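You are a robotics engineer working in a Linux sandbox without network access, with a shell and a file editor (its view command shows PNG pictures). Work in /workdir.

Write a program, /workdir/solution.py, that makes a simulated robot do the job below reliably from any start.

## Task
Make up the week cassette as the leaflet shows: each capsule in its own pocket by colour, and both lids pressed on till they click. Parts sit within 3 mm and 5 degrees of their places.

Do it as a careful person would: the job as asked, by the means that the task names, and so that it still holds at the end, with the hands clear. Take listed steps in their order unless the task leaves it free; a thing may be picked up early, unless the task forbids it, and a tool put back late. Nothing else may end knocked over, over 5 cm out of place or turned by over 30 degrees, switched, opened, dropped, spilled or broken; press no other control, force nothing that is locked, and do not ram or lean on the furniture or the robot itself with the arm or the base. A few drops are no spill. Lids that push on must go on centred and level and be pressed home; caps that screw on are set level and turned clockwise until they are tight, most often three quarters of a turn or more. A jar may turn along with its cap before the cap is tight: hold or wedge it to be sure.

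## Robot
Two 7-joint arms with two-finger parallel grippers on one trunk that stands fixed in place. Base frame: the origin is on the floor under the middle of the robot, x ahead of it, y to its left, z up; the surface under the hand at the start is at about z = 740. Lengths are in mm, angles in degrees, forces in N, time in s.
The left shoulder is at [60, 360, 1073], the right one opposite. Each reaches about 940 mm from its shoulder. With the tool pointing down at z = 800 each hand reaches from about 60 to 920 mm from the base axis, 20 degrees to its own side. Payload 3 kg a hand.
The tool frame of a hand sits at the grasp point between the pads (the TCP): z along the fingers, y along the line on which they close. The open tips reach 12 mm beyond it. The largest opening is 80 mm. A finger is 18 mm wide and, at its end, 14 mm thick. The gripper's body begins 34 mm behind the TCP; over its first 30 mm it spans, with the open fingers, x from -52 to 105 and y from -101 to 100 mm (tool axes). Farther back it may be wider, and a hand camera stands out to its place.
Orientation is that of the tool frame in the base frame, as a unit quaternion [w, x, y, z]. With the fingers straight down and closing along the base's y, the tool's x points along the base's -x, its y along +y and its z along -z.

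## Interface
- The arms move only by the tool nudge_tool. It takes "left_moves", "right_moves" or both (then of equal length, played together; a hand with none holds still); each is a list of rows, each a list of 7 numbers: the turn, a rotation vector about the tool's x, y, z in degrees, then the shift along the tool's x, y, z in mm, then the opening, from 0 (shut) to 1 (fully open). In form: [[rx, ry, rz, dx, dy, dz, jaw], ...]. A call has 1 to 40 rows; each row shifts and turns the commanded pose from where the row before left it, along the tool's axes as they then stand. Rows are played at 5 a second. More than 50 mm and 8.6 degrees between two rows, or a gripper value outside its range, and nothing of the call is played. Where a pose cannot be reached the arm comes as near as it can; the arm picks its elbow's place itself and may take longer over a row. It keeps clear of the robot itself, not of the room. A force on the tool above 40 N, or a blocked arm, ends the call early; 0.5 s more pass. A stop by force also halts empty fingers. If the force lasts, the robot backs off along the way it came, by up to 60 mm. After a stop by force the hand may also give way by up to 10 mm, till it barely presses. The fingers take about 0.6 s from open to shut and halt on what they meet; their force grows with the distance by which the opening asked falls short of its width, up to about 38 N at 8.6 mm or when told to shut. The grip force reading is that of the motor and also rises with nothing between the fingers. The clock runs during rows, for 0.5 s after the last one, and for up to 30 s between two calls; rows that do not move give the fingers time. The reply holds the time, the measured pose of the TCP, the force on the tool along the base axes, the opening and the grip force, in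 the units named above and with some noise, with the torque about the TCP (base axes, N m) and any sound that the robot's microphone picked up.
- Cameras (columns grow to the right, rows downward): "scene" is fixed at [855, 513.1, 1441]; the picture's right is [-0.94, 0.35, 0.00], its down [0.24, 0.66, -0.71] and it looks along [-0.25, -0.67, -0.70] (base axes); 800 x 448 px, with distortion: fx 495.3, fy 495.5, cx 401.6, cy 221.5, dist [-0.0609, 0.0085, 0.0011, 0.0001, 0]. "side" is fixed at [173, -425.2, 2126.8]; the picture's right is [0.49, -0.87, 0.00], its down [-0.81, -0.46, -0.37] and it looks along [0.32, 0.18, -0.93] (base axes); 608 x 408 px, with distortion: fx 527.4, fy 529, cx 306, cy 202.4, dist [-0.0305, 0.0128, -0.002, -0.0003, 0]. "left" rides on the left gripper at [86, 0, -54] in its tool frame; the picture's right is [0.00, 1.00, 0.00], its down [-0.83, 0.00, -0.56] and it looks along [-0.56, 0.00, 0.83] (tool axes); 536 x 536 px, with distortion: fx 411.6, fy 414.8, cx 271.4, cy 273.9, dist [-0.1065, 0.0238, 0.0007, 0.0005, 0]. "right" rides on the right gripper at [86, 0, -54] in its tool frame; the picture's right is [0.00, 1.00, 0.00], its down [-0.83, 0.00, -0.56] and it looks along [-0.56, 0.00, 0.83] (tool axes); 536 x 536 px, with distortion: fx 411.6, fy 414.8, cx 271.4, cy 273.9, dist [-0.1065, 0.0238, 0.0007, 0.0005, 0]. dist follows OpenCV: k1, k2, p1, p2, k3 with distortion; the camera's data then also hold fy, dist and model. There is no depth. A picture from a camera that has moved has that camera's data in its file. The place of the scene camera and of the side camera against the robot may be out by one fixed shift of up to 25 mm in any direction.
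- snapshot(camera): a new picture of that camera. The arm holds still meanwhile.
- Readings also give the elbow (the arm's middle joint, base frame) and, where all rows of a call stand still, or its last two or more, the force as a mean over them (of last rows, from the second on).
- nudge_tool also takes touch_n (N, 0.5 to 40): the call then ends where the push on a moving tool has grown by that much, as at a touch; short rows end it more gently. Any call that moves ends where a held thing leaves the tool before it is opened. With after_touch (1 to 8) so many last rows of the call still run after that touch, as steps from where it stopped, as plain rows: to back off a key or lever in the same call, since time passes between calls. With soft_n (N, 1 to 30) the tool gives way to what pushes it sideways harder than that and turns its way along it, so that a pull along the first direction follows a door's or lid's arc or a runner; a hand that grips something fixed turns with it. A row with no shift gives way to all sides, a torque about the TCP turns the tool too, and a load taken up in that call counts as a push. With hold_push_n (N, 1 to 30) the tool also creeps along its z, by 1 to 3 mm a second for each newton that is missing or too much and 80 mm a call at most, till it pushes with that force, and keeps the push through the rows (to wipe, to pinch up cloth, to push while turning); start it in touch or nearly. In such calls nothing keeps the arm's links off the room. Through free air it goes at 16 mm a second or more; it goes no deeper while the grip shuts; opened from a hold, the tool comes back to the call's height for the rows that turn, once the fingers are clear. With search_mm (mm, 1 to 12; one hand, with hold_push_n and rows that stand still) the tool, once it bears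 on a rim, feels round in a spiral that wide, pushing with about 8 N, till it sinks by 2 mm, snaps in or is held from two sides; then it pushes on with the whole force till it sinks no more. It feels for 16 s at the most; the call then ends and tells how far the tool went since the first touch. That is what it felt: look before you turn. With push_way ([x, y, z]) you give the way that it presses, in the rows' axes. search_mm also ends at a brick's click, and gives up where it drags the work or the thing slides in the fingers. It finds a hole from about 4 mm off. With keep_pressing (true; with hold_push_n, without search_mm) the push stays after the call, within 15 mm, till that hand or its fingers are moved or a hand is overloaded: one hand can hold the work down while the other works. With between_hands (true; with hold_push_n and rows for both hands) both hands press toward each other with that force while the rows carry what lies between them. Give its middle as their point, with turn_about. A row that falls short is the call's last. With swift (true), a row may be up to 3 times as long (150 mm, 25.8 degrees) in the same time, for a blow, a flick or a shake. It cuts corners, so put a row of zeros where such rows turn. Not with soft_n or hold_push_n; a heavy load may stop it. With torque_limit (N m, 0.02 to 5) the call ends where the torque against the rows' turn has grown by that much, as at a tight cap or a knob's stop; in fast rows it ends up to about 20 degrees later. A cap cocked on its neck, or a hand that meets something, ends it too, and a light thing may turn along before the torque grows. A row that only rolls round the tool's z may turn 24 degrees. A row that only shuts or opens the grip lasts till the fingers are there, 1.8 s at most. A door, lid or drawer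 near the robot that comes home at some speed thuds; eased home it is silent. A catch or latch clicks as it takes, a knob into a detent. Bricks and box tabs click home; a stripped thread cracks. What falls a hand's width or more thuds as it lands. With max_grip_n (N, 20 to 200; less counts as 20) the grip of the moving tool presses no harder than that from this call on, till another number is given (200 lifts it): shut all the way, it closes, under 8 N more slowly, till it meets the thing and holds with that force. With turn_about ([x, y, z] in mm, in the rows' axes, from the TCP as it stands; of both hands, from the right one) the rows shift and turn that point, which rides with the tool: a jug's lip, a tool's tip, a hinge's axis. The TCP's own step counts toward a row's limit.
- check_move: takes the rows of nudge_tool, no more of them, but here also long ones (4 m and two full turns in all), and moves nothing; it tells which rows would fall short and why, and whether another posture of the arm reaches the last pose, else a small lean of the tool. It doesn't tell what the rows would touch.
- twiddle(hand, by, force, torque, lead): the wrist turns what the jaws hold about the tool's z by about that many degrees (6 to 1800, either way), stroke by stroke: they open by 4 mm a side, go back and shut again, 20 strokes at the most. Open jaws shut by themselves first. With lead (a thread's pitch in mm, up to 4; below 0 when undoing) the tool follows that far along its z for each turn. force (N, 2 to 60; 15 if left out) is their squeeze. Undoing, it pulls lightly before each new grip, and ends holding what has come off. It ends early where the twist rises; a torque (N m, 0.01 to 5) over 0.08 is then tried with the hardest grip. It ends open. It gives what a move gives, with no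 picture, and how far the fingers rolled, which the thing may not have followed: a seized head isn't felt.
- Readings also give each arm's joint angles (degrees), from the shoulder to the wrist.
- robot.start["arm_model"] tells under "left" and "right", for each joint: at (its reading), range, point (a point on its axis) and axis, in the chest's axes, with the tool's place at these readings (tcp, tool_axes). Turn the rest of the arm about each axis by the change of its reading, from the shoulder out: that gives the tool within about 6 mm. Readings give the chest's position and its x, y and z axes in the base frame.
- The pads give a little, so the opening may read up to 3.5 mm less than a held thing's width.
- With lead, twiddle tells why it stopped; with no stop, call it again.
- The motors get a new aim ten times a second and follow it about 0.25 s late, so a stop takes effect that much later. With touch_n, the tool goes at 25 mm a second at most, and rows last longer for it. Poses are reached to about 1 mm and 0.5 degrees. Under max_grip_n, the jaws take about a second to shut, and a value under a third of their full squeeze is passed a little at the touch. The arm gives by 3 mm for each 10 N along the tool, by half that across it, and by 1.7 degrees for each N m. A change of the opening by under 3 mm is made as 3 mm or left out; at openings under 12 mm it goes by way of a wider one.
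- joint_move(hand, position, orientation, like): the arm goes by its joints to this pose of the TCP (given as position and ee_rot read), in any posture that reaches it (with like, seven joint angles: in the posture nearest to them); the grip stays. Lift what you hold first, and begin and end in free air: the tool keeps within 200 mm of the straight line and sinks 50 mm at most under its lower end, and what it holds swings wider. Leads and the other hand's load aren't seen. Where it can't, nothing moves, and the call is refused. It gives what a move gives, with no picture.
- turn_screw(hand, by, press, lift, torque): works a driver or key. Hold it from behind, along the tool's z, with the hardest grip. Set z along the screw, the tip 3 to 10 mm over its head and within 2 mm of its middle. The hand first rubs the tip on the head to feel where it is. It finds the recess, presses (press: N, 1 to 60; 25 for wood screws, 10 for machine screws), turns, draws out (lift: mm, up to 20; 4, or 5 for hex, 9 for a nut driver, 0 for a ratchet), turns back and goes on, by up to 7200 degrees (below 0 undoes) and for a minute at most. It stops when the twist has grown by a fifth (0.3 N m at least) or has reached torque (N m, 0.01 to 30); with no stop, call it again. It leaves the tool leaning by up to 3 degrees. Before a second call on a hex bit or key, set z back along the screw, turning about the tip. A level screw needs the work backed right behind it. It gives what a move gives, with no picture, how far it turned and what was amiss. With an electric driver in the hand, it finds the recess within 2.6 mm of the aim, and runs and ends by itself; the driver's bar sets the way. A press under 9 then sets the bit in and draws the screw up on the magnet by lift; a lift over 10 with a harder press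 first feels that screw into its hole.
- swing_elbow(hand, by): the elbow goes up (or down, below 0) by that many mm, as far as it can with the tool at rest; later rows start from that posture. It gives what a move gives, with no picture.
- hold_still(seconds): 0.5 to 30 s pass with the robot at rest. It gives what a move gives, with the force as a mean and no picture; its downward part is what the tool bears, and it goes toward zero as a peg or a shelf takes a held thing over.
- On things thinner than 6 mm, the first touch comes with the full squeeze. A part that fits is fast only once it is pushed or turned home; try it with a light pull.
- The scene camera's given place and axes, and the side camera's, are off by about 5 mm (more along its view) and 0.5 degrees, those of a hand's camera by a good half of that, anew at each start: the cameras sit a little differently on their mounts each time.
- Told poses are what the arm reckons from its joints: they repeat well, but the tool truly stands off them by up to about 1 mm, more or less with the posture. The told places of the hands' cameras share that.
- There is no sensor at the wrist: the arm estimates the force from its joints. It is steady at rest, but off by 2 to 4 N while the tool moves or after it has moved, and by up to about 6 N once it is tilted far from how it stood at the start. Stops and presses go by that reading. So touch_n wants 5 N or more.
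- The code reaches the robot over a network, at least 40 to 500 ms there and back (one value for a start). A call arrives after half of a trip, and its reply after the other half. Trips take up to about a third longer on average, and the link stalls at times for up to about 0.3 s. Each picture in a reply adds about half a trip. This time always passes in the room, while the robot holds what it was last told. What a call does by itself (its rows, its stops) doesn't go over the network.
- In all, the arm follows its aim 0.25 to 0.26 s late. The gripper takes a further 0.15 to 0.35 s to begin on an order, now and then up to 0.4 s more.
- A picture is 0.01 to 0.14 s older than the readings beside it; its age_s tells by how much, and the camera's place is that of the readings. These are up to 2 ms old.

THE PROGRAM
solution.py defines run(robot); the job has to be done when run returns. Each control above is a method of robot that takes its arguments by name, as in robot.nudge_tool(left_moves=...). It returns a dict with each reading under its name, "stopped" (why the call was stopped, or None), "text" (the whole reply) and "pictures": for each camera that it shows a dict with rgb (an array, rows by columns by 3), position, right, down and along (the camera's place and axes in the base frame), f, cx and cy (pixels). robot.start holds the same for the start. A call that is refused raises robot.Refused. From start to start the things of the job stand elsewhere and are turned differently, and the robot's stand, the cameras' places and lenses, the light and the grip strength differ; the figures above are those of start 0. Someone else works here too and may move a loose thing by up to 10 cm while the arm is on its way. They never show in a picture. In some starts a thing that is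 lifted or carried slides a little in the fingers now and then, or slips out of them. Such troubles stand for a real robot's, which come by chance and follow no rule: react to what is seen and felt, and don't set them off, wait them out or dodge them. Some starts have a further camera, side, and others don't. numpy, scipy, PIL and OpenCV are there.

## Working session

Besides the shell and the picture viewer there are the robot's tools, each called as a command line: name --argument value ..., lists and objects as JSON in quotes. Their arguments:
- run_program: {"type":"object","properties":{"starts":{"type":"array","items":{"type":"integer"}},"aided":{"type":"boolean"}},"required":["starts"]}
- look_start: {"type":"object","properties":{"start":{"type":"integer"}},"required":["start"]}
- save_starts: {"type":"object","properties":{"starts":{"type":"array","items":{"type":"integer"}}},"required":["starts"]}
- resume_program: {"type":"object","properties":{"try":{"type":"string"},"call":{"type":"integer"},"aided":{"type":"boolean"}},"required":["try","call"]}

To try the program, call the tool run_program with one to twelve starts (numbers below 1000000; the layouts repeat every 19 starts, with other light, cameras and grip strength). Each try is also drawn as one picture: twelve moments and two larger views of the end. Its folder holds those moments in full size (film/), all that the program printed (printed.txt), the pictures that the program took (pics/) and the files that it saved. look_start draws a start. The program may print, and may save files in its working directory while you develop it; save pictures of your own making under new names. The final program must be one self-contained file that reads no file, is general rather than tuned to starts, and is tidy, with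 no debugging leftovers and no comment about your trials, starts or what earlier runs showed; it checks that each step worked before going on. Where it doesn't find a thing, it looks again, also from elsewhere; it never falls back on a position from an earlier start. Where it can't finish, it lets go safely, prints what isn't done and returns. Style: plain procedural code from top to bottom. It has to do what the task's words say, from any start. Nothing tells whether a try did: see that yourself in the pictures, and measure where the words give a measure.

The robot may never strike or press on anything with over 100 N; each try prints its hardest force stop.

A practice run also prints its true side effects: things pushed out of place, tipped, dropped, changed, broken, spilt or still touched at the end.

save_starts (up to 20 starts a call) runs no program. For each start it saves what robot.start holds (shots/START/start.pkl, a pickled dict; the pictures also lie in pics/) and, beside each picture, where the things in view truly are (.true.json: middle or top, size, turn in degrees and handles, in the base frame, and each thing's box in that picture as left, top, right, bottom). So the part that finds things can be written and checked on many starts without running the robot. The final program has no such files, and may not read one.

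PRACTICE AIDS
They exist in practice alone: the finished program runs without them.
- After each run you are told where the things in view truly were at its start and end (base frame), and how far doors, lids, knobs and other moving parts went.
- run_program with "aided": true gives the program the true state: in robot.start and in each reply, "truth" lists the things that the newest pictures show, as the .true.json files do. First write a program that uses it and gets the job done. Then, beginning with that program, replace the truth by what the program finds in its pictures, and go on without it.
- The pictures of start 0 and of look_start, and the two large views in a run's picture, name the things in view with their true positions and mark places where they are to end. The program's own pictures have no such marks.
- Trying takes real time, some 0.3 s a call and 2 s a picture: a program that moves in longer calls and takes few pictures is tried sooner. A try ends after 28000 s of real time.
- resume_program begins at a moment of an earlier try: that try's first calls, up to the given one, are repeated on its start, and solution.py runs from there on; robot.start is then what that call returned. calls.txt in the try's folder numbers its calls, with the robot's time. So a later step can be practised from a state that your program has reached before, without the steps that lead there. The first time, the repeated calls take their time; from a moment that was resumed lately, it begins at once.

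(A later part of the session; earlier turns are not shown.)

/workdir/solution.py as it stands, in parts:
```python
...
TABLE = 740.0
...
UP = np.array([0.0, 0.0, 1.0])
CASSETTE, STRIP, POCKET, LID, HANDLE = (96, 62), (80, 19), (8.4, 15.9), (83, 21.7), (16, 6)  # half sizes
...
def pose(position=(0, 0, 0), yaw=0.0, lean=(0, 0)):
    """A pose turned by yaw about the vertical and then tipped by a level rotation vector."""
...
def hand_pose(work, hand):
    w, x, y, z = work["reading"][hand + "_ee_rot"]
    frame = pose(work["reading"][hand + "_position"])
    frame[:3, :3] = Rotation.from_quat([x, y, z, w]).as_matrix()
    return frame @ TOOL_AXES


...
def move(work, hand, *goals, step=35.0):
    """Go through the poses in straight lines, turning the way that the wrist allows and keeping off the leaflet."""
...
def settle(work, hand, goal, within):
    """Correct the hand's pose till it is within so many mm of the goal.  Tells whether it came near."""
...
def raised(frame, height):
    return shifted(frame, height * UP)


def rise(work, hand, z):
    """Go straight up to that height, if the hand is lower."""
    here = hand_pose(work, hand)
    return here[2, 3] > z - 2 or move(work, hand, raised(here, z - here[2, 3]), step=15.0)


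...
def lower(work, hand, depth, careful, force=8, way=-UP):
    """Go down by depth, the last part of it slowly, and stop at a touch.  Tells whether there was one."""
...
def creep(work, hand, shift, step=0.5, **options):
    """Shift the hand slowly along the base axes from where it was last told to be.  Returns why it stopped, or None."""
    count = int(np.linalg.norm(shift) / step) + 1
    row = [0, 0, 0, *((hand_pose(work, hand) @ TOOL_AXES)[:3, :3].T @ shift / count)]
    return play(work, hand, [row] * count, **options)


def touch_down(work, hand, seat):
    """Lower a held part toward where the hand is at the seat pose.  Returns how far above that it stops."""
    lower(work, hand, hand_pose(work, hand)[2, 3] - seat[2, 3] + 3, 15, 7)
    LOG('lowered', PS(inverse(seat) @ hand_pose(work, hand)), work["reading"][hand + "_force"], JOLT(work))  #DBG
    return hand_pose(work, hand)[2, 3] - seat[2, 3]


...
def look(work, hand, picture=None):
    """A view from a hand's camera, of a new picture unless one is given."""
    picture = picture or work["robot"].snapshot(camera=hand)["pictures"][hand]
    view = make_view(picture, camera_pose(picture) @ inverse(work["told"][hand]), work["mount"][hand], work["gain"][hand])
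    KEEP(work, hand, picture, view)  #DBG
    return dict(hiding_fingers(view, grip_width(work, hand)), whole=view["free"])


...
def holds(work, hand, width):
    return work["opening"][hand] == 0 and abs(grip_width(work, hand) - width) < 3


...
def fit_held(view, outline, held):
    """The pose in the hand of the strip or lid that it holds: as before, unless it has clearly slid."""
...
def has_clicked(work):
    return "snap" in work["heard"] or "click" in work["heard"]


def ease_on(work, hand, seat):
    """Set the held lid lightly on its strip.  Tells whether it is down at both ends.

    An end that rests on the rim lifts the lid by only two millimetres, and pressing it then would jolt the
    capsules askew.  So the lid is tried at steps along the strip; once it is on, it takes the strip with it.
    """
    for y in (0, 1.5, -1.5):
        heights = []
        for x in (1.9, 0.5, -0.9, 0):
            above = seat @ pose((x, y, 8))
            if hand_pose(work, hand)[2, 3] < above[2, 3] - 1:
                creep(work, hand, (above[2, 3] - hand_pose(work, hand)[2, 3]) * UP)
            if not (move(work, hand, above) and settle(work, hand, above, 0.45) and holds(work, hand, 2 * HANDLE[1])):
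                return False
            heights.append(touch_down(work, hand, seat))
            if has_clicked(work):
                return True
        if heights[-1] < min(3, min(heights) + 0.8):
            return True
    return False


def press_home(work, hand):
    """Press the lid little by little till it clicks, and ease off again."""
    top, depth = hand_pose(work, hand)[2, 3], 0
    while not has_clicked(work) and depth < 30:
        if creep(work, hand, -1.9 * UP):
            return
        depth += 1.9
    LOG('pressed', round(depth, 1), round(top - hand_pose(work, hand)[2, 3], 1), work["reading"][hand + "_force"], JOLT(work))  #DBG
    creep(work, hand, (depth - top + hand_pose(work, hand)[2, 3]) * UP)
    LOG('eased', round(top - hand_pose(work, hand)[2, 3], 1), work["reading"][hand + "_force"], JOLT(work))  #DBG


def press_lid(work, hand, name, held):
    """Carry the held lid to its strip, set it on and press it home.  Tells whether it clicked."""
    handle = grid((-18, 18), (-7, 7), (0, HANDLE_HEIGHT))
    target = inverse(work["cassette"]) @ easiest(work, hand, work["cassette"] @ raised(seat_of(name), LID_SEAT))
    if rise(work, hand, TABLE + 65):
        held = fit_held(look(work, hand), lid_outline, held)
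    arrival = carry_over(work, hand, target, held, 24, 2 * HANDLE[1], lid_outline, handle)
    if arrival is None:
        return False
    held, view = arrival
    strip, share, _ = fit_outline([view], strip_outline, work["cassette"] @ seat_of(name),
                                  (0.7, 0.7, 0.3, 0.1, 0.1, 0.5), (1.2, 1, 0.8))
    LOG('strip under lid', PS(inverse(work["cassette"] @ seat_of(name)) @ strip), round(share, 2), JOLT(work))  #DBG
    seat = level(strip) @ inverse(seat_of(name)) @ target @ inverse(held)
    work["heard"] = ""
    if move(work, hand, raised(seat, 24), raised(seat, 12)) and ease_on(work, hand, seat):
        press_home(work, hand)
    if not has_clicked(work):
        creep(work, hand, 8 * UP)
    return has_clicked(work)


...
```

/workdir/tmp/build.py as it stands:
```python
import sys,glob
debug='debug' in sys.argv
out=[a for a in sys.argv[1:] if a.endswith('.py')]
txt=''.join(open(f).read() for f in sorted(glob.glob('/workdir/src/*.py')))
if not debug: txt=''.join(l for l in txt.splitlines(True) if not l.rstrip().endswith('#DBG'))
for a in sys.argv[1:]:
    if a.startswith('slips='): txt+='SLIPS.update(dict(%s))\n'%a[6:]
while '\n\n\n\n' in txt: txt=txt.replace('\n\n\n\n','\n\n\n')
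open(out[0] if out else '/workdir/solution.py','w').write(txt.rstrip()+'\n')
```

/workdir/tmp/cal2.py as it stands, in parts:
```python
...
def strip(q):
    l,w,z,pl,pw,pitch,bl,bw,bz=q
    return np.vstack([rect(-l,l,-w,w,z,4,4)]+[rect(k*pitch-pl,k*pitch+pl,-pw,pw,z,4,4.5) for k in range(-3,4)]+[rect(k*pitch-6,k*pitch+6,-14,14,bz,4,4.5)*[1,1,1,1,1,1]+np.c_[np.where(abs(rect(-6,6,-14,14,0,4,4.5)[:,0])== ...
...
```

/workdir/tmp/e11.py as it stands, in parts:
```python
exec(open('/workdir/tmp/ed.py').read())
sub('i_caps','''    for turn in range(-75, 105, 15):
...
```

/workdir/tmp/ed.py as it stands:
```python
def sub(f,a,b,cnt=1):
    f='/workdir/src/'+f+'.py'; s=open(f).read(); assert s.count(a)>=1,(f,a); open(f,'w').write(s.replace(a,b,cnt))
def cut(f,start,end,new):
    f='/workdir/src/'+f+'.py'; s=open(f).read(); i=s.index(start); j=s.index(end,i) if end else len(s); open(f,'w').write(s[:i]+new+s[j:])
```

```bash
cd /workdir && grep -E "^SW|pressed|eased|opened|closed" runs/031_start53/log.txt | cut -c1-200
```

```text
SW 1.3 (1.4 -0.1 0.9) (0.4 -0.6 0.8) (-0.8 -0.6 1.0) (-0.6 -0.6 1.0)
SW 0.5 (1.4 -0.2 1.1) (0.3 -0.3 0.7) (-0.5 -0.4 0.9) (-0.2 -0.4 1.0)
SW 1.3 (1.6 -0.2 1.0) (0.4 -0.9 0.8) (-0.9 0.1 1.0)JOLT M3:0>-2 JOLT M0:-1>2 JOLT M6:-1>3 (-0.8 -0.6 0.9)
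SW 0.5 (1.4 -0.7 0.8) (0.9 -0.4 0.8) (-1.0 -0.0 1.0) (-0.7 -0.6 1.1)
SW 1.3 (1.5 0.5 0.7)JOLT M0:1>-1 UPJOLT M3:-2>0(0.3 -0.6 0.9) (-0.4 0.1 0.8) (-0.4 0.1 0.8)
SW 0.5 (1.5 -0.7 0.9) (0.4 -0.4 0.7) (-0.4 -0.7 0.8) (-0.3 -0.7 0.7)
SW 1.3 (1.3 -0.3 0.6) (0.3 -0.6 0.7) (-2.0 -0.0 2.8) (-0.3 -0.5 0.6)JOLT M2:2>0
SW 0.5 (1.2 0.4 0.7) (0.4 -0.3 0.8) (-0.7 -0.4 0.8) (0.0 -1.1 0.7)
SW 1.3 (1.2 -0.5 0.8) (0.1 -0.6 0.6) (-0.4 -0.3 0.5) (-0.4 -0.4 0.7)
SW 0.5 (2.0 0.1 0.6) (0.3 -0.7 0.7) (0.2 -0.6 0.8) (0.1 -0.4 0.7)
pressed 17.1 1.5 [-11.5, -9.2, 33.2] 
eased 1.5 [0.4, -1.8, 4.7] 
opened 
closed True
SW 1.3 (1.0 0.0 0.0)JOLT E5:1>-1 UPJOLT E3:-1>1(0.6 0.1 0.1) (-0.4 -0.9 0.1)JOLT E4:-1>1 (-0.3 -0.1 0.0)
SW 0.5 (2.3 -0.3 1.8)JOLT E5:0>3 JOLT E1:0>-2 JOLT E2:0>-2 JOLT E4:0>3 (0.6 -0.6 -0.3) (-0.4 -0.8 -0.1)JOLT E5:2>0 JOLT E0:1>-2 JOLT E2:-1>3 JOLT E4:3>0 (0.1 -0.3 -0.1)
SW 1.3 (0.7 -0.1 -0.4) (0.0 -0.9 -0.2) (-0.8 -0.0 -0.4) (-0.5 -0.6 0.1)
SW 0.5 (1.8 -0.1 -0.6) (-0.1 -0.3 -0.5) (-1.3 -0.0 -0.5) (-0.2 -0.0 -0.3)
SW 1.3 (1.3 -0.1 -0.5)JOLT E4:0>-3 UPJOLT E4:-3>0(0.6 -0.3 -0.6) (-0.6 -0.3 -0.5) (-0.2 -0.0 -0.5)
SW 0.5 (1.5 -0.1 -0.6) (-0.1 -0.3 -0.4) (-0.5 -0.5 -0.5) (-0.4 -0.4 -0.4)
SW 1.3 (1.2 -0.3 -0.5) (0.4 -0.4 -0.5) (-0.7 -0.2 -0.5) (-0.1 0.0 -0.5)
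SW 0.5 (0.9 0.1 -0.6) (0.6 -0.3 -0.6) (-0.4 -0.3 -0.4) (0.4 -0.2 -0.3)
SW 1.3 (1.2 -0.5 -0.6) (0.6 -0.6 -0.5) (-0.2 -0.2 -0.6) (0.2 -0.2 -0.6)
SW 0.5 (1.7 -0.3 -0.6) (0.0 -0.4 -0.4) (-0.3 -0.1 -0.5) (-0.6 -0.4 -0.8)
pressed 11.4 1.6 [-8.1, -6.2, 24.4] 
eased 1.4 [0.6, -2.2, 5.3] 
opened 
closed True
```

```bash
cd /workdir && cp -r src tmp/src_v8 && python3 - <<'EOF'
exec(open('/workdir/tmp/ed.py').read())
sub('f_arms','''    lower(work, hand, hand_pose(work, hand)[2, 3] - seat[2, 3] + 3, 15, 7)
''','''    creep(work, hand, (seat[2, 3] - 5 - hand_pose(work, hand)[2, 3]) * UP, 0.6, touch_n=7)
''')
cut('h_parts','def ease_on(','def press_home(','''def try_lid(work, hand, seat):
    """Lift the held lid clear and set it down lightly toward the seat pose.  Returns how far above that it rests."""
    if hand_pose(work, hand)[2, 3] < seat[2, 3] + 10:
        creep(work, hand, 7.5 * UP)
    above = raised(seat, max(8, hand_pose(work, hand)[2, 3] - seat[2, 3]))
    if move(work, hand, above) and settle(work, hand, above, 0.45) and holds(work, hand, 2 * HANDLE[1]):
        return touch_down(work, hand, seat)
    return np.inf


def ease_on(work, hand, seat, surely_down):
    """Set the held lid lightly on its strip.  Tells whether it is down at both ends.

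    An end that rests on the rim lifts the lid by only two millimetres, and pressing it then would jolt the capsules
    askew.  So unless it comes lower than the height surely_down, it is tried at several places to compare.
    """
    for y in (0, 1.5, -1.5):
        heights = {}
        for x in (0.3, 2.0, -1.4):
            heights[x] = try_lid(work, hand, seat @ pose((x, y, 0)))
            if has_clicked(work) or heights[x] < surely_down:
                return True
        lowest = min(heights.values())
        if lowest < 4:
            middle = np.mean([x for x in heights if heights[x] < lowest + 0.8])
            if try_lid(work, hand, seat @ pose((middle, y, 0))) < lowest + 0.8 or has_clicked(work):
                return True
    return False


''')
sub('h_parts','''def press_lid(work, hand, name, held):
    """Carry the held lid to its strip, set it on and press it home.  Tells whether it clicked."""
''','''def press_lid(work, hand, name, grasped):
    """Carry the lid, grasped at that pose in the hand, to its strip and press it on.  Tells whether it clicked."""
''')
sub('h_parts','''    if rise(work, hand, TABLE + 65):
        held = fit_held(look(work, hand), lid_outline, held)
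''','''    held = fit_held(look(work, hand), lid_outline, grasped) if rise(work, hand, TABLE + 65) else grasped
''')
sub('h_parts','''    if move(work, hand, raised(seat, 24), raised(seat, 12)) and ease_on(work, hand, seat):
''','''    slide = max(0, grasped[2, 3] - held[2, 3])
    if move(work, hand, raised(seat, 24), raised(seat, 12)) and ease_on(work, hand, seat, 1.4 - slide):
''')
EOF
python3 tmp/build.py debug && python3 -c "import ast;ast.parse(open('solution.py').read())"
```

```text
(no output)
```

run_program --starts '[59,60,61,62,63,64,65,66,67,68]' --aided true

```text
start 59: the program ran to its end; ended at 828 s after 471 calls; force stops 0; side effects: none; picture: runs/032_start59/film.png
truly, at the start (base frame, mm): week cassette middle [681.0, -155.0, 747.0], turned -66.0 degrees; morning strip middle [429.0, -335.0, 749.0], turned 106.0 degrees; moringa capsule middle [476.0, 53.0, 745.0], turned 43.0 degrees; beetroot capsule middle [687.0, 172.0, 749.0], turned 12.0 degrees; moringa capsule middle [586.0, 115.0, 749.0], turned -21.0 degrees; beetroot capsule middle [705.0, 109.0, 749.0], turned 104.0 degrees; moringa capsule middle [606.0, 46.0, 749.0], turned -77.0 degrees; calcium capsule middle [747.0, 177.0, 749.0], turned -2.0 degrees; calcium capsule middle [768.0, 109.0, 749.0], turned -179.0 degrees; evening strip middle [631.0, -421.0, 753.0], turned -90.0 degrees; black seed capsule middle [623.0, 216.0, 749.0], turned -2.0 degrees; calcium capsule middle [718.0, 262.0, 749.0], turned 94.0 degrees; black seed capsule middle [639.0, 166.0, 749.0], turned -105.0 degrees; beetroot capsule middle [683.0, 222.0, 749.0], turned -2.0 degrees; black seed capsule middle [632.0, 117.0, 749.0], turned -2.0 degrees; moringa capsule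 middle [556.0, 177.0, 749.0], turned -173.0 degrees
truly, at the end (base frame, mm): week cassette middle [682.0, -156.0, 747.0], turned -65.0 degrees; morning strip middle [708.0, -140.0, 755.0], turned -65.0 degrees; moringa capsule middle [701.0, -123.0, 758.0], turned 25.0 degrees; beetroot capsule middle [655.0, -169.0, 758.0], turned -156.0 degrees; moringa capsule middle [718.0, -163.0, 758.0], turned -156.0 degrees; beetroot capsule middle [691.0, -103.0, 758.0], turned 23.0 degrees; moringa capsule middle [681.0, -85.0, 758.0], turned -155.0 degrees; calcium capsule middle [634.0, -129.0, 758.0], turned -155.0 degrees; calcium capsule middle [727.0, -183.0, 758.0], turned -155.0 degrees; evening strip middle [653.0, -165.0, 755.0], turned -65.0 degrees; black seed capsule middle [681.0, -229.0, 758.0], turned 25.0 degrees; calcium capsule middle [737.0, -204.0, 758.0], turned 24.0 degrees; black seed capsule middle [644.0, -149.0, 758.0], turned 26.0 degrees; beetroot capsule middle [711.0, -144.0, 758.0], turned -154.0 degrees; black seed capsule middle [626.0, -109.0, 758.0], turned 24.0 degrees; moringa capsule middle [671.0, -209.0, 758.0], turned -155.0 degrees
The cassette is made up and both lids have clicked.

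start 60: the program ran to its end; ended at 842 s after 470 calls; force stops 0; side effects: none; picture: runs/032_start60/film.png
truly, at the start (base frame, mm): week cassette middle [643.0, -177.0, 747.0], turned -100.0 degrees; morning strip middle [441.0, -377.0, 749.0], turned 88.0 degrees; moringa capsule middle [580.0, 119.0, 749.0], turned 0.0 degrees; beetroot capsule middle [700.0, 120.0, 749.0], turned 7.0 degrees; moringa capsule middle [486.0, 113.0, 745.0], turned -13.0 degrees; beetroot capsule middle [724.0, 69.0, 749.0], turned -59.0 degrees; moringa capsule middle [500.0, 13.0, 745.0], turned 49.0 degrees; calcium capsule middle [760.0, 120.0, 749.0], turned -7.0 degrees; calcium capsule middle [760.0, 70.0, 749.0], turned 7.0 degrees; evening strip middle [637.0, -501.0, 753.0], turned -92.0 degrees; black seed capsule middle [639.0, 169.0, 749.0], turned -7.0 degrees; calcium capsule middle [744.0, 176.0, 749.0], turned 156.0 degrees; black seed capsule middle [640.0, 119.0, 749.0], turned -7.0 degrees; beetroot capsule middle [683.0, 152.0, 749.0], turned -159.0 degrees; black seed capsule middle [655.0, 86.0, 749.0], turned 133.0 degrees; moringa capsule middle [602.0, 199.0, 749.0], turned -97.0 degrees
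truly, at the end (base frame, mm): week cassette middle [645.0, -177.0, 747.0], turned -100.0 degrees; morning strip middle [675.0, -178.0, 755.0], turned -100.0 degrees; moringa capsule middle [671.0, -204.0, 758.0], turned -10.0 degrees; beetroot capsule middle [673.0, -182.0, 758.0], turned -8.0 degrees; moringa capsule middle [677.0, -161.0, 758.0], turned 170.0 degrees; beetroot capsule middle [681.0, -139.0, 758.0], turned 170.0 degrees; moringa capsule middle [686.0, -117.0, 758.0], turned -11.0 degrees; calcium capsule middle [622.0, -129.0, 758.0], turned -10.0 degrees; calcium capsule middle [666.0, -226.0, 758.0], turned -10.0 degrees; evening strip middle [617.0, -168.0, 755.0], turned -100.0 degrees; black seed capsule middle [612.0, -194.0, 758.0], turned -10.0 degrees; calcium capsule middle [662.0, -247.0, 758.0], turned -7.0 degrees; black seed capsule middle [604.0, -236.0, 758.0], turned 171.0 degrees; beetroot capsule middle [618.0, -173.0, 758.0], turned -10.0 degrees; black seed capsule middle [619.0, -151.0, 758.0], turned 170.0 degrees; moringa capsule middle [608.0, -215.0, 758.0], turned -10.0 degrees
The cassette is made up and both lids have clicked.

start 61: the program ran to its end; ended at 799 s after 459 calls; force stops 0; side effects: none; picture: runs/032_start61/film.png
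truly, at the start (base frame, mm): week cassette middle [656.0, -113.0, 747.0], turned 163.0 degrees; morning strip middle [561.0, -366.0, 753.0], turned -92.0 degrees; moringa capsule middle [456.0, 232.0, 745.0], turned 48.0 degrees; beetroot capsule middle [707.0, 206.0, 749.0], turned 7.0 degrees; moringa capsule middle [500.0, 144.0, 745.0], turned 148.0 degrees; beetroot capsule middle [706.0, 156.0, 749.0], turned 7.0 degrees; moringa capsule middle [498.0, 67.0, 745.0], turned -4.0 degrees; calcium capsule middle [785.0, 202.0, 749.0], turned 31.0 degrees; calcium capsule middle [773.0, 118.0, 749.0], turned -45.0 degrees; evening strip middle [629.0, -368.0, 753.0], turned -92.0 degrees; black seed capsule middle [647.0, 290.0, 749.0], turned 56.0 degrees; calcium capsule middle [739.0, 292.0, 749.0], turned -86.0 degrees; black seed capsule middle [669.0, 194.0, 749.0], turned 133.0 degrees; beetroot capsule middle [707.0, 256.0, 749.0], turned -7.0 degrees; black seed capsule middle [646.0, 156.0, 749.0], turned -7.0 degrees; moringa capsule middle [497.0, 284.0, 745.0], turned 59.0 degrees
truly, at the end (base frame, mm): week cassette middle [657.0, -113.0, 747.0], turned 163.0 degrees; morning strip middle [652.0, -143.0, 755.0], turned 163.0 degrees; moringa capsule middle [712.0, -160.0, 758.0], turned 73.0 degrees; beetroot capsule middle [647.0, -141.0, 758.0], turned -107.0 degrees; moringa capsule middle [670.0, -148.0, 758.0], turned 74.0 degrees; beetroot capsule middle [666.0, -82.0, 758.0], turned -109.0 degrees; moringa capsule middle [623.0, -71.0, 758.0], turned -104.0 degrees; calcium capsule middle [709.0, -96.0, 758.0], turned -107.0 degrees; calcium capsule middle [584.0, -122.0, 758.0], turned -107.0 degrees; evening strip middle [669.0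, -85.0, 755.0], turned 163.0 degrees; black seed capsule middle [603.0, -64.0, 758.0], turned 73.0 degrees; calcium capsule middle [606.0, -128.0, 758.0], turned -107.0 degrees; black seed capsule middle [728.0, -102.0, 758.0], turned 70.0 degrees; beetroot capsule middle [691.0, -154.0, 758.0], turned -107.0 degrees; black seed capsule middle [645.0, -76.0, 758.0], turned -109.0 degrees; moringa capsule middle [627.0, -136.0, 758.0], turned 73.0 degrees
The cassette is made up and both lids have clicked.

start 62: the program ran to its end; ended at 1021 s after 600 calls; force stops 0; side effects: none; picture: runs/032_start62/film.png
truly, at the start (base frame, mm): week cassette middle [693.0, -38.0, 747.0], turned 2.0 degrees; morning strip middle [615.0, -303.0, 753.0], turned -86.0 degrees; moringa capsule middle [557.0, 247.0, 745.0], turned -18.0 degrees; beetroot capsule middle [728.0, 273.0, 749.0], turned 166.0 degrees; moringa capsule middle [593.0, 186.0, 749.0], turned 27.0 degrees; beetroot capsule middle [745.0, 200.0, 749.0], turned 7.0 degrees; moringa capsule middle [531.0, 115.0, 745.0], turned 26.0 degrees; calcium capsule middle [805.0, 250.0, 749.0], turned -7.0 degrees; calcium capsule middle [792.0, 224.0, 749.0], turned 16.0 degrees; evening strip middle [683.0, -298.0, 753.0], turned -86.0 degrees; black seed capsule middle [679.0, 333.0, 749.0], turned 123.0 degrees; calcium capsule middle [762.0, 345.0, 749.0], turned -156.0 degrees; black seed capsule middle [685.0, 250.0, 749.0], turned -7.0 degrees; beetroot capsule middle [745.0, 300.0, 749.0], turned -7.0 degrees; black seed capsule middle [685.0, 200.0, 749.0], turned -7.0 degrees; moringa capsule middle [490.0, 198.0, 745.0], turned -138.0 degrees
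truly, at the end (base frame, mm): week cassette middle [693.0, -37.0, 747.0], turned 2.0 degrees; morning strip middle [687.0, -7.0, 755.0], turned 2.0 degrees; moringa capsule middle [669.0, -8.0, 758.0], turned -86.0 degrees; beetroot capsule middle [691.0, -6.0, 758.0], turned 92.0 degrees; moringa capsule middle [738.0, -66.0, 758.0], turned 92.0 degrees; beetroot capsule middle [648.0, -9.0, 758.0], turned -88.0 degrees; moringa capsule middle [714.0, -5.0, 758.0], turned 92.0 degrees; calcium capsule middle [758.0, -4.0, 758.0], turned -88.0 degrees; calcium capsule middle [735.0, -4.0, 758.0], turned -89.0 degrees; evening strip middle [689.0, -67.0, 755.0], turned 2.0 degrees; black seed capsule middle [628.0, -68.0, 758.0], turned 90.0 degrees; calcium capsule middle [650.0, -67.0, 758.0], turned 92.0 degrees; black seed capsule middle [671.0, -67.0, 758.0], turned -88.0 degrees; beetroot capsule middle [692.0, -67.0, 758.0], turned -88.0 degrees; black seed capsule middle [716.0, -64.0, 758.0], turned -88.0 degrees; moringa capsule middle [625.0, -10.0, 758.0], turned -88.0 degrees
The cassette is made up and both lids have clicked.

start 63: the program ran to its end; ended at 942 s after 500 calls; force stops 0; side effects: none; picture: runs/032_start63/film.png
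truly, at the start (base frame, mm): week cassette middle [665.0, -183.0, 747.0], turned -152.0 degrees; morning strip middle [463.0, -428.0, 749.0], turned -100.0 degrees; moringa capsule middle [547.0, 136.0, 745.0], turned 38.0 degrees; beetroot capsule middle [752.0, 111.0, 749.0], turned -24.0 degrees; moringa capsule middle [503.0, -53.0, 745.0], turned -100.0 degrees; beetroot capsule middle [727.0, 28.0, 749.0], turned 102.0 degrees; moringa capsule middle [545.0, -53.0, 745.0], turned -40.0 degrees; calcium capsule middle [795.0, 108.0, 749.0], turned 137.0 degrees; calcium capsule middle [805.0, 50.0, 749.0], turned 7.0 degrees; evening strip middle [674.0, -458.0, 753.0], turned -103.0 degrees; black seed capsule middle [685.0, 150.0, 749.0], turned -7.0 degrees; calcium capsule middle [786.0, 172.0, 749.0], turned -125.0 degrees; black seed capsule middle [685.0, 100.0, 749.0], turned -7.0 degrees; beetroot capsule middle [745.0, 150.0, 749.0], turned -7.0 degrees; black seed capsule middle [685.0, 50.0, 749.0], turned -7.0 degrees; moringa capsule middle [606.0, 146.0, 749.0], turned -168.0 degrees
truly, at the end (base frame, mm): week cassette middle [666.0, -184.0, 747.0], turned -152.0 degrees; morning strip middle [683.0, -209.0, 755.0], turned -152.0 degrees; moringa capsule middle [699.0, -202.0, 758.0], turned 117.0 degrees; beetroot capsule middle [679.0, -212.0, 758.0], turned -62.0 degrees; moringa capsule middle [738.0, -180.0, 758.0], turned -64.0 degrees; beetroot capsule middle [719.0, -190.0, 758.0], turned 118.0 degrees; moringa capsule middle [659.0, -221.0, 758.0], turned -62.0 degrees; calcium capsule middle [621.0, -240.0, 758.0], turned 120.0 degrees; calcium capsule middle [690.0, -136.0, 758.0], turned -59.0 degrees; evening strip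 middle [655.0, -156.0, 755.0], turned -152.0 degrees; black seed capsule middle [670.0, -148.0, 758.0], turned -62.0 degrees; calcium capsule middle [640.0, -231.0, 758.0], turned -62.0 degrees; black seed capsule middle [633.0, -168.0, 758.0], turned -62.0 degrees; beetroot capsule middle [651.0, -157.0, 758.0], turned -63.0 degrees; black seed capsule middle [593.0, -188.0, 758.0], turned -63.0 degrees; moringa capsule middle [612.0, -180.0, 758.0], turned 118.0 degrees
The cassette is made up and both lids have clicked.

start 64: the program ran to its end; ended at 935 s after 525 calls; force stops 0; side effects: none; picture: runs/032_start64/film.png
truly, at the start (base frame, mm): week cassette middle [676.0, -114.0, 747.0], turned 159.0 degrees; morning strip middle [450.0, -265.0, 749.0], turned 119.0 degrees; moringa capsule middle [603.0, 214.0, 749.0], turned 102.0 degrees; beetroot capsule middle [698.0, 224.0, 749.0], turned 11.0 degrees; moringa capsule middle [556.0, 179.0, 749.0], turned 114.0 degrees; beetroot capsule middle [715.0, 187.0, 749.0], turned 45.0 degrees; moringa capsule middle [606.0, 74.0, 749.0], turned 88.0 degrees; calcium capsule middle [757.0, 228.0, 749.0], turned -3.0 degrees; calcium capsule middle [785.0, 194.0, 749.0], turned -155.0 degrees; evening strip middle [649.0, -376.0, 753.0], turned -90.0 degrees; black seed capsule middle [643.0, 253.0, 749.0], turned 154.0 degrees; calcium capsule middle [754.0, 278.0, 749.0], turned 4.0 degrees; black seed capsule middle [638.0, 220.0, 749.0], turned -3.0 degrees; beetroot capsule middle [690.0, 311.0, 749.0], turned -166.0 degrees; black seed capsule middle [658.0, 152.0, 749.0], turned -41.0 degrees; moringa capsule middle [452.0, 305.0, 745.0], turned 158.0 degrees
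truly, at the end (base frame, mm): week cassette middle [680.0, -115.0, 747.0], turned 159.0 degrees; morning strip middle [673.0, -145.0, 755.0], turned 159.0 degrees; moringa capsule middle [649.0, -136.0, 758.0], turned 70.0 degrees; beetroot capsule middle [712.0, -159.0, 758.0], turned -111.0 degrees; moringa capsule middle [649.0, -73.0, 758.0], turned 69.0 degrees; beetroot capsule middle [669.0, -142.0, 758.0], turned 69.0 degrees; moringa capsule middle [731.0, -167.0, 758.0], turned 71.0 degrees; calcium capsule middle [628.0, -127.0, 758.0], turned -112.0 degrees; calcium capsule middle [732.0, -104.0, 758.0], turned 68.0 degrees; evening strip middle [694.0, -89.0, 755.0], turned 159.0 degrees; black seed capsule middle [669.0, -81.0, 758.0], turned 68.0 degrees; calcium capsule middle [609.0, -119.0, 758.0], turned -111.0 degrees; black seed capsule middle [628.0, -65.0, 758.0], turned -113.0 degrees; beetroot capsule middle [691.0, -87.0, 758.0], turned 68.0 degrees; black seed capsule middle [711.0, -97.0, 758.0], turned -111.0 degrees; moringa capsule middle [690.0, -153.0, 758.0], turned 69.0 degrees
The cassette is made up and both lids have clicked.

start 65: the program ran to its end; ended at 915 s after 557 calls; force stops 0; side effects: none; picture: runs/032_start65/film.png
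truly, at the start (base frame, mm): week cassette middle [600.0, -214.0, 747.0], turned 176.0 degrees; morning strip middle [550.0, -454.0, 753.0], turned -98.0 degrees; moringa capsule middle [559.0, 145.0, 749.0], turned 125.0 degrees; beetroot capsule middle [695.0, 150.0, 749.0], turned 7.0 degrees; moringa capsule middle [465.0, 19.0, 745.0], turned -69.0 degrees; beetroot capsule middle [695.0, 100.0, 749.0], turned 7.0 degrees; moringa capsule middle [508.0, -10.0, 745.0], turned 85.0 degrees; calcium capsule middle [721.0, 125.0, 749.0], turned 178.0 degrees; calcium capsule middle [755.0, 100.0, 749.0], turned 7.0 degrees; evening strip middle [618.0, -464.0, 753.0], turned -98.0 degrees; black seed capsule middle [625.0, 243.0, 749.0], turned 147.0 degrees; calcium capsule middle [779.0, 244.0, 750.0], turned -73.0 degrees; black seed capsule middle [623.0, 175.0, 749.0], turned -130.0 degrees; beetroot capsule middle [695.0, 200.0, 749.0], turned -7.0 degrees; black seed capsule middle [635.0, 100.0, 749.0], turned -7.0 degrees; moringa capsule middle [552.0, 244.0, 750.0], turned 73.0 degrees
truly, at the end (base frame, mm): week cassette middle [601.0, -214.0, 747.0], turned 176.0 degrees; morning strip middle [603.0, -244.0, 755.0], turned 176.0 degrees; moringa capsule middle [621.0, -246.0, 758.0], turned 86.0 degrees; beetroot capsule middle [602.0, -182.0, 758.0], turned -90.0 degrees; moringa capsule middle [665.0, -247.0, 758.0], turned -96.0 degrees; beetroot capsule middle [643.0, -245.0, 758.0], turned 85.0 degrees; moringa capsule middle [578.0, -241.0, 758.0], turned 86.0 degrees; calcium capsule middle [556.0, -239.0, 758.0], turned 85.0 degrees; calcium capsule middle [534.0, -241.0, 758.0], turned -94.0 degrees; evening strip middle [606.0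, -184.0, 755.0], turned 176.0 degrees; black seed capsule middle [536.0, -181.0, 758.0], turned 85.0 degrees; calcium capsule middle [646.0, -188.0, 758.0], turned -93.0 degrees; black seed capsule middle [580.0, -181.0, 758.0], turned -90.0 degrees; beetroot capsule middle [600.0, -243.0, 758.0], turned -93.0 degrees; black seed capsule middle [623.0, -185.0, 758.0], turned -93.0 degrees; moringa capsule middle [560.0, -180.0, 758.0], turned 86.0 degrees
The cassette is made up and both lids have clicked.

start 66: the program ran to its end; ended at 1437 s after 790 calls; force stops 0; side effects: none; picture: runs/032_start66/film.png
truly, at the start (base frame, mm): week cassette middle [616.0, -265.0, 747.0], turned -92.0 degrees; morning strip middle [594.0, -558.0, 753.0], turned -92.0 degrees; moringa capsule middle [484.0, 97.0, 745.0], turned -78.0 degrees; beetroot capsule middle [695.0, 100.0, 749.0], turned 7.0 degrees; moringa capsule middle [558.0, 34.0, 749.0], turned 146.0 degrees; beetroot capsule middle [701.0, 63.0, 749.0], turned 164.0 degrees; moringa capsule middle [567.0, -44.0, 749.0], turned 172.0 degrees; calcium capsule middle [776.0, 122.0, 749.0], turned -160.0 degrees; calcium capsule middle [757.0, 28.0, 749.0], turned 121.0 degrees; evening strip middle [650.0, -569.0, 753.0], turned -89.0 degrees; black seed capsule middle [627.0, 217.0, 745.0], turned -2.0 degrees; calcium capsule middle [753.0, 193.0, 749.0], turned 37.0 degrees; black seed capsule middle [670.0, 156.0, 749.0], turned 143.0 degrees; beetroot capsule middle [699.0, 199.0, 749.0], turned 166.0 degrees; black seed capsule middle [612.0, 41.0, 749.0], turned -168.0 degrees; moringa capsule middle [437.0, 127.0, 745.0], turned 151.0 degrees
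truly, at the end (base frame, mm): week cassette middle [620.0, -264.0, 747.0], turned -91.0 degrees; morning strip middle [649.0, -260.0, 755.0], turned -91.0 degrees; moringa capsule middle [650.0, -199.0, 758.0], turned 178.0 degrees; beetroot capsule middle [649.0, -265.0, 758.0], turned -2.0 degrees; moringa capsule middle [649.0, -286.0, 758.0], turned -2.0 degrees; beetroot capsule middle [651.0, -220.0, 758.0], turned -1.0 degrees; moringa capsule middle [590.0, -308.0, 758.0], turned 179.0 degrees; calcium capsule middle [650.0, -331.0, 758.0], turned -1.0 degrees; calcium capsule middle [647.0, -309.0, 758.0], turned 179.0 degrees; evening strip middle [590.0, -260.0, 755.0], turned -91.0 degrees; black seed capsule middle [590.0, -329.0, 758.0], turned 179.0 degrees; calcium capsule middle [591.0, -221.0, 758.0], turned 0.0 degrees; black seed capsule middle [588.0, -286.0, 758.0], turned -3.0 degrees; beetroot capsule middle [590.0, -265.0, 758.0], turned -2.0 degrees; black seed capsule middle [592.0, -198.0, 758.0], turned 179.0 degrees; moringa capsule middle [649.0, -242.0, 758.0], turned -1.0 degrees
The cassette is made up and both lids have clicked.

start 67: the program ran to its end; ended at 738 s after 444 calls; force stops 0; side effects: none; picture: runs/032_start67/film.png
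truly, at the start (base frame, mm): week cassette middle [608.0, -145.0, 747.0], turned 179.0 degrees; morning strip middle [574.0, -487.0, 753.0], turned -84.0 degrees; moringa capsule middle [582.0, 179.0, 749.0], turned -1.0 degrees; beetroot capsule middle [702.0, 177.0, 749.0], turned 6.0 degrees; moringa capsule middle [563.0, 146.0, 749.0], turned 148.0 degrees; beetroot capsule middle [699.0, 117.0, 749.0], turned -119.0 degrees; moringa capsule middle [580.0, 35.0, 750.0], turned 111.0 degrees; calcium capsule middle [744.0, 183.0, 749.0], turned -138.0 degrees; calcium capsule middle [771.0, 115.0, 749.0], turned 95.0 degrees; evening strip middle [639.0, -455.0, 753.0], turned -86.0 degrees; black seed capsule middle [661.0, 244.0, 749.0], turned -34.0 degrees; calcium capsule middle [738.0, 270.0, 749.0], turned -67.0 degrees; black seed capsule middle [642.0, 178.0, 749.0], turned -8.0 degrees; beetroot capsule middle [703.0, 227.0, 749.0], turned -8.0 degrees; black seed capsule middle [633.0, 144.0, 749.0], turned 33.0 degrees; moringa capsule middle [460.0, 216.0, 745.0], turned 173.0 degrees
truly, at the end (base frame, mm): week cassette middle [609.0, -145.0, 747.0], turned 180.0 degrees; morning strip middle [612.0, -176.0, 755.0], turned 180.0 degrees; moringa capsule middle [587.0, -175.0, 758.0], turned -91.0 degrees; beetroot capsule middle [610.0, -113.0, 758.0], turned -90.0 degrees; moringa capsule middle [675.0, -176.0, 758.0], turned 89.0 degrees; beetroot capsule middle [609.0, -177.0, 758.0], turned -90.0 degrees; moringa capsule middle [565.0, -113.0, 758.0], turned 89.0 degrees; calcium capsule middle [565.0, -175.0, 758.0], turned -90.0 degrees; calcium capsule middle [654.0, -113.0, 758.0], turned 89.0 degrees; evening strip middle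 [613.0, -114.0, 755.0], turned 180.0 degrees; black seed capsule middle [632.0, -116.0, 758.0], turned -92.0 degrees; calcium capsule middle [542.0, -176.0, 758.0], turned -90.0 degrees; black seed capsule middle [544.0, -113.0, 758.0], turned -91.0 degrees; beetroot capsule middle [652.0, -177.0, 758.0], turned -90.0 degrees; black seed capsule middle [588.0, -113.0, 758.0], turned 91.0 degrees; moringa capsule middle [630.0, -176.0, 758.0], turned 90.0 degrees
The cassette is made up and both lids have clicked.

start 68: the program ran to its end; ended at 882 s after 512 calls; force stops 0; side effects: none; picture: runs/032_start68/film.png
truly, at the start (base frame, mm): week cassette middle [694.0, -202.0, 747.0], turned -102.0 degrees; morning strip middle [623.0, -484.0, 753.0], turned -91.0 degrees; moringa capsule middle [620.0, 97.0, 749.0], turned 85.0 degrees; beetroot capsule middle [764.0, 80.0, 749.0], turned -145.0 degrees; moringa capsule middle [567.0, 34.0, 745.0], turned 100.0 degrees; beetroot capsule middle [751.0, 40.0, 749.0], turned 8.0 degrees; moringa capsule middle [651.0, 7.0, 749.0], turned -99.0 degrees; calcium capsule middle [801.0, 102.0, 749.0], turned -124.0 degrees; calcium capsule middle [810.0, 56.0, 749.0], turned 70.0 degrees; evening strip middle [681.0, -463.0, 753.0], turned -92.0 degrees; black seed capsule middle [690.0, 139.0, 749.0], turned -6.0 degrees; calcium capsule middle [810.0, 140.0, 749.0], turned 1.0 degrees; black seed capsule middle [671.0, 88.0, 749.0], turned 6.0 degrees; beetroot capsule middle [743.0, 184.0, 749.0], turned -54.0 degrees; black seed capsule middle [710.0, 29.0, 749.0], turned 5.0 degrees; moringa capsule middle [600.0, 167.0, 749.0], turned -131.0 degrees
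truly, at the end (base frame, mm): week cassette middle [694.0, -202.0, 747.0], turned -102.0 degrees; morning strip middle [724.0, -204.0, 755.0], turned -102.0 degrees; moringa capsule middle [736.0, -143.0, 758.0], turned -14.0 degrees; beetroot capsule middle [724.0, -207.0, 758.0], turned 168.0 degrees; moringa capsule middle [655.0, -238.0, 758.0], turned -13.0 degrees; beetroot capsule middle [733.0, -164.0, 758.0], turned -13.0 degrees; moringa capsule middle [727.0, -187.0, 758.0], turned 167.0 degrees; calcium capsule middle [714.0, -250.0, 758.0], turned 168.0 degrees; calcium capsule middle [674.0, -152.0, 758.0], turned -12.0 degrees; evening strip middle [665.0, -191.0, 755.0], turned -102.0 degrees; black seed capsule middle [650.0, -260.0, 758.0], turned -13.0 degrees; calcium capsule middle [710.0, -273.0, 758.0], turned 167.0 degrees; black seed capsule middle [660.0, -216.0, 758.0], turned -12.0 degrees; beetroot capsule middle [666.0, -195.0, 758.0], turned -11.0 degrees; black seed capsule middle [670.0, -174.0, 758.0], turned -12.0 degrees; moringa capsule middle [718.0, -229.0, 758.0], turned 169.0 degrees
The cassette is made up and both lids have clicked.
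```

```bash
cd /workdir && python3 tmp/ev.py runs/032_start* | cut -c1-220; for d in runs/032_start*; do echo "== $d: $(sed -n '/=== lids/,$p' $d/log.txt | grep -E 'lowered|pressed|JOLT|SET|MISHAP' | sed -E 's/ y-?[0-9.]+ l[-0-9.,]+\) \[[^]]*\]/)/; s/lowered //; s/\[.*, ([0-9.]+)\]/F\1/' | tr '\n' '|' | cut -c1-420)"; done; grep -cE "left the tool" runs/032*/log.txt | tr '\n' ' '; grep -E "UNSEEN|STOPPED|CONTORTED|NOT FLAT|40 N|limit" runs/032*/log.txt | cut -c1-200
```

```text
032_start59 13 capsules, worst 2.4 mm 2 deg  ; mishaps 0 strokes 1 snaps 2 real slips 0 fake 0
032_start60 13 capsules, worst 2.8 mm 3 deg  ; mishaps 0 strokes 1 snaps 2 real slips 0 fake 0
032_start61 13 capsules, worst 2.3 mm 3 deg  ; mishaps 0 strokes 1 snaps 2 real slips 0 fake 0
032_start62 13 capsules, worst 2.2 mm 2 deg  ; mishaps 2 strokes 2 snaps 2 real slips 2 fake 0
032_start63 13 capsules, worst 2.1 mm 3 deg  ; mishaps 1 strokes 1 snaps 2 real slips 0 fake 0
032_start64 13 capsules, worst 2.2 mm 2 deg  ; mishaps 1 strokes 2 snaps 2 real slips 0 fake 0
032_start65 13 capsules, worst 2.3 mm 4 deg  ; mishaps 1 strokes 3 snaps 2 real slips 0 fake 0
032_start66 13 capsules, worst 2.3 mm 2 deg  ; mishaps 4 strokes 1 snaps 2 real slips 0 fake 0
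032_start67 13 capsules, worst 2.2 mm 2 deg  ; mishaps 0 strokes 3 snaps 2 real slips 0 fake 0
032_start68 13 capsules, worst 1.5 mm 2 deg  ; mishaps 0 strokes 0 snaps 2 real slips 0 fake 0
== runs/032_start59: (0.7 -0.4 1.1) JOLT M1:-3>-1 JOLT M0:-2>1 JOLT E1:-1>1|pressed 7.6 1.6 F14.2 |(0.3 0.6 1.6) JOLT E2:3>1|(0.5 -0.3 1.6) |(-0.0 -0.5 3.0) |(-0.3 -0.8 1.5) |pressed 11.4 1.4 F21.7 |
== runs/032_start60: (-0.2 -0.1 0.0) |pressed 17.1 4.1 F29.3 |(0.1 0.3 0.7) |pressed 7.6 1.2 F15.1 |
== runs/032_start61: (0.7 0.7 0.8) |(-0.1 0.1 0.5) JOLT M3:-3>0 JOLT E1:-6>-4|(-0.5 -0.1 2.0) |(0.6 -0.3 0.5) |pressed 13.3 3.8 F24.4 |(0.7 0.1 -0.5) JOLT E5:0>3 JOLT E1:-4>0 JOLT M6:-2>0 JOLT E0:0>-4|pressed 7.6 1.4 F15.1 |
== runs/032_start62: (0.4 -0.0 0.8) |pressed 19.0 3.6 F28.4 |SET ASIDE (490.0 -120.0 747.5 y0.0 l0.0,0.0)|MISHAP|(0.1 -0.1 0.0) |pressed 11.4 1.7 F20.9 |
== runs/032_start63: (0.3 0.1 0.6) |pressed 11.4 1.7 F21.3 |(0.4 0.0 0.6) |pressed 15.2 3.8 F24.1 |
== runs/032_start64: (-0.4 0.7 0.2) |pressed 9.5 1.2 F17.5 |(-0.0 0.7 -0.2) |pressed 13.3 1.5 F25.0 |
== runs/032_start65: (0.6 0.4 -0.3) |pressed 11.4 1.7 F25.3 |(0.1 0.3 -0.2) |pressed 11.4 1.6 F24.1 |
== runs/032_start66: (-0.0 0.3 1.0) |pressed 17.1 4.6 F31.6 |(-0.5 -0.0 -0.1) |pressed 7.6 1.2 F14.7 |
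== runs/032_start67: (0.0 0.4 0.6) JOLT M1:-2>0|pressed 15.2 4.1 F26.9 |(0.2 0.1 0.8) |pressed 9.5 1.4 F23.6 |
== runs/032_start68: (-0.4 -1.1 1.2) |pressed 15.2 2.2 F25.9 |(0.2 0.0 0.7) |pressed 9.5 1.4 F17.2 |
runs/032_start59/log.txt:0 runs/032_start60/log.txt:0 runs/032_start61/log.txt:0 runs/032_start62/log.txt:2 runs/032_start63/log.txt:0 runs/032_start64/log.txt:0 runs/032_start65/log.txt:0 runs/032_start66/log.txt:0 runs/032_start67/log.txt:0 runs/032_start68/log.txt:0 runs/032_start63/log.txt:  skew NOT FLAT R[6.2 2.1 z762 yaw 19]
runs/032_start63/log.txt:  skew NOT FLAT R[5.6 1.1 z762 yaw 19]
runs/032_start64/log.txt:  held (-8.5 -0.5 -18.1 y-0.2 l1.6,20.0) STOPPED HIGH
runs/032_start66/log.txt:CONTORTED [43.4, 6.3, -61.9, 134.5, 8.4, 43.0, -24.5]
runs/032_start66/log.txt:   #119    #120 capsule right black (684.0 -234.9 744.6 y90.6 l0.2,-0.0) 0.65 T[649 -242 758 y-1 t0] UNSEEN
runs/032_start66/log.txt:CONTORTED [27.9, 4.1, -46.4, 134.8, 4.7, 42.4, -21.7]
runs/032_start68/log.txt:CONTORTED [31.1, 4.6, -49.6, 134.7, 5.4, 42.8, -22.0]
```

```bash
cd /workdir && sed -n '/=== pocket evening 1/,/=== pocket evening 3/p' runs/032_start61/log.txt | cut -c1-170 | head -40; grep -E "pocket evening 1 " runs/032_start61/log.txt | cut -c1-170
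```

```text
=== pocket evening 1 438.5
   #56    #57 capsule left white (784.2 202.3 749.8 y31.8 l2.1,-3.5) 1.0 T[785 202 749 y31 t0] 
  grasp (0.0 -0.0 8.6 y-15.0 l0.0,0.0) open 22.5 depth 3.8
  held (0.1 0.7 -8.2 y15.1 l0.2,-0.1) 9.0
   #58 cassette (656.1 -113.8 755.5 y162.3 l-0.2,0.3) 0.98 0.53 pol 0.96 first 1.94 T[657 -113 747 y163 t0]
  in hand (-1.7 -0.0 -8.1 y0.3 l0.2,0.4) 1.0
   #59 cassette (656.0 -113.7 755.4 y162.4 l-0.1,0.4) 0.95 0.72 pol 0.99 first 1.94 T[657 -113 747 y163 t0]
  pocket evening 1 [ 0.02  0.   -0.07] 0.34 white R[0.2 1.1 z758 yaw -6]
  skew -2.0 (0.2 0.2 -6.0 y-0.0 l0.0,-0.0) R[0.2 1.1 z758 yaw -6]
=== pocket evening 2 467.2
   #60    #61 capsule left black (689.0 97.9 749.0 y59.2 l-0.6,0.3) 0.98 T[706 156 749 y7 t0] 
  grasp (-0.0 0.0 8.6 y180.0 l-0.0,-0.0) open 18.4 depth 3.8
  held (0.4 0.6 -8.5 y179.7 l0.2,-0.1) 9.0
   #62 cassette (656.0 -113.7 755.4 y162.3 l-0.1,0.2) 0.94 0.66 pol 0.92 first 1.86 T[657 -113 747 y163 t0]
  in hand (-2.0 -0.1 -8.4 y0.3 l0.2,-2.0) 1.0
   #63 cassette (656.1 -113.7 755.4 y162.4 l-0.1,0.4) 0.88 0.75 pol 0.98 first 1.85 T[657 -113 747 y163 t0]
  pocket evening 2 [ 0.04  0.   -0.06] -1.07 black R[]
  skew 0.0 (-0.2 -0.2 -6.0 y-0.0 l-0.0,-0.0) R[]
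=== pocket evening 3 494.1
=== pocket evening 1 438.5
  pocket evening 1 [ 0.02  0.   -0.07] 0.34 white R[0.2 1.1 z758 yaw -6]
  pocket evening 1 [ 0.02  0.   -0.08] 0.35 white R[1.7 0.6 z758 yaw -6]
```

```bash
cd /workdir && for s in 62 63 64 65 66; do echo "=== $s"; grep -B5 MISHAP runs/032_start$s/log.txt | cut -c1-190; done
```

```text
=== 62
   #13 part (615.4 -307.8 762.8 y94.2 l-0.4,-0.5) 0.89 T[615 -303 753 y-86 t0]
tab [0.69 0.15 0.05]
settle 0.88 0.24
grasp (0.5 0.3 -0.8 y-0.1 l0.1,0.2)
stopped right in row 3 (right hand): the held thing left the tool; the commanded pose is now the measured one (614.9 -307.2 790.2 y94.6 l-0.6,-0.3)
MISHAP
--
grasp (-0.4 -0.9 0.7 y0.0 l0.0,0.3)
   #108 held (4.3 0.0 -15.6 y0.0 l0.0,-0.3) 0.87 (5.3 -0.1 -14.6 y0.1 l-0.2,-0.5) 0.98
stopped right in row 5 (right hand): the held thing left the tool; the commanded pose is now the measured one (709.7 -263.5 805.5 y71.9 l-0.0,0.3)
off goal right (633.6 -69.0 806.3 y2.3 l0.1,0.5) (709.7 -263.5 805.5 y71.9 l-0.0,0.3) [-0.1, 40.4, 9.2, 101.5, -9.6, 39.1, -57.4]
SET ASIDE (490.0 -120.0 747.5 y0.0 l0.0,0.0)
MISHAP
=== 63
parts (664.0 -184.4 753.6 y-152.5 l0.0,0.0) mat (715.0 74.2 748.0 y-0.1 l0.0,-0.0) m(460.4 -432.8 759.0 y79.8 l0.1,1.5) e(673.0 -462.2 760.1 y76.5 l0.1,-0.4) (807.0 -497.0 754.8 y76.9 l1.3,4
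capsules gre[606 146] bla[663   9] gre[547 136] gre[544 -56] bla[684  48] bla[686  99] bla[686 150] red[726  26] gre[502 -55] red[746 150] red[753 111] whi[805  49] whi[787 171] whi[794 107]
=== strip morning 46.2
   #12 part (463.0 -433.5 760.2 y80.0 l-1.0,-0.2) 0.87 T[463 -428 749 y-100 t0]
   #13 part (462.9 -433.3 760.1 y79.9 l-1.0,-0.8) 0.51 T[453 -349 749 y-100 t0]
MISHAP
=== 64
  skew 1.5 (-0.3 0.1 -6.0 y0.0 l0.0,0.0) R[-0.9 -0.8 z758 yaw 1]
=== pocket morning 1 185.5
   #26    #27 capsule right red (716.4 187.2 749.8 y44.6 l-0.4,0.4) 1.0 T[715 187 749 y45 t0] 
  grasp (3.7 0.2 11.3 y0.0 l-1.3,-20.0) open 18.4 depth 3.0
  held (-8.5 -0.5 -18.1 y-0.2 l1.6,20.0) STOPPED HIGH
MISHAP
=== 65
  skew -1.0 (-0.5 0.3 -6.0 y-0.0 l0.0,-0.0) R[-0.7 -0.1 z758 yaw 0]
=== pocket evening 6 630.0
   #84    #85 capsule left black (624.7 243.0 748.7 y146.9 l0.5,0.8) 1.0 T[625 243 749 y147 t2] 
  grasp (0.0 -0.0 12.3 y-180.0 l0.0,0.0) open 18.4 depth 0.1
  held (-0.3 -0.2 -12.7 y-180.0 l-0.1,-0.1) 0.0
MISHAP
=== 66
lowered (-3.0 0.1 3.5 y0.3 l-0.1,-0.2) [-1.2, 0.3, 0.8] 
stopped right in row 6 (right hand): touch (647.0 -266.7 771.7 y88.9 l-3.7,-0.1)
lowered (-0.5 0.7 3.6 y0.3 l-0.0,0.3) [-0.7, 0.4, 0.5] 
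stopped right in row 6 (right hand): touch (649.6 -266.8 771.8 y89.0 l-3.6,-0.2)
lowered (-0.6 -1.9 3.7 y0.4 l-0.1,0.2) [-0.7, -0.4, -0.2] 
MISHAP
--
  in hand (0.4 -0.1 -8.5 y0.6 l0.1,-3.0) 0.98
   #64 cassette (619.1 -264.0 754.2 y-90.9 l-0.0,0.3) 1.0 0.39 pol 1.0 first 1.99 T[619 -264 747 y-91 t0]
  pocket morning 5 [ 0.02  0.   -0.05] 0.25 white R[-1.4 -1.6 z758 yaw 0]
  skew 1.0 (-0.5 -1.1 -6.0 y-0.0 l-0.0,-0.0) R[-1.4 -1.6 z758 yaw 0]
=== pocket morning 6 581.0
   #65 MISHAP
--
   #118 cassette (618.9 -264.5 754.1 y-90.5 l0.2,-0.0) 0.98 0.62 pol 0.96 first 1.95 T[619 -264 747 y-91 t0]
  pocket evening 5 [-0.39  0.   -0.76] -0.62 green R[0.5 -0.8 z758 yaw 0]
  skew 0.0 (0.3 -0.5 -6.0 y0.0 l-0.0,-0.0) R[0.5 -0.8 z758 yaw 0]
=== pocket evening 6 1069.0
   #119    #120 capsule right black (684.0 -234.9 744.6 y90.6 l0.2,-0.0) 0.65 T[649 -242 758 y-1 t0] UNSEEN
MISHAP
--
  pocket evening 3 [1.03 0.   0.19] -0.67 red R[0.0 -0.8 z758 yaw -1]
  pocket evening 4 [-0.01  0.   -0.06] -1.24 black R[-0.8 0.2 z758 yaw -2]
  pocket evening 5 [-0.41  0.   -0.83] -0.64 green R[0.4 -0.8 z758 yaw 0]
  pocket evening 6 [-0.28  0.    0.3 ] -0.47 None R[]
   #134    #135 capsule right black (683.6 -236.1 745.0 y89.7 l-0.0,-0.0) 0.62 T[649 -242 758 y-1 t0] 
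MISHAP
```

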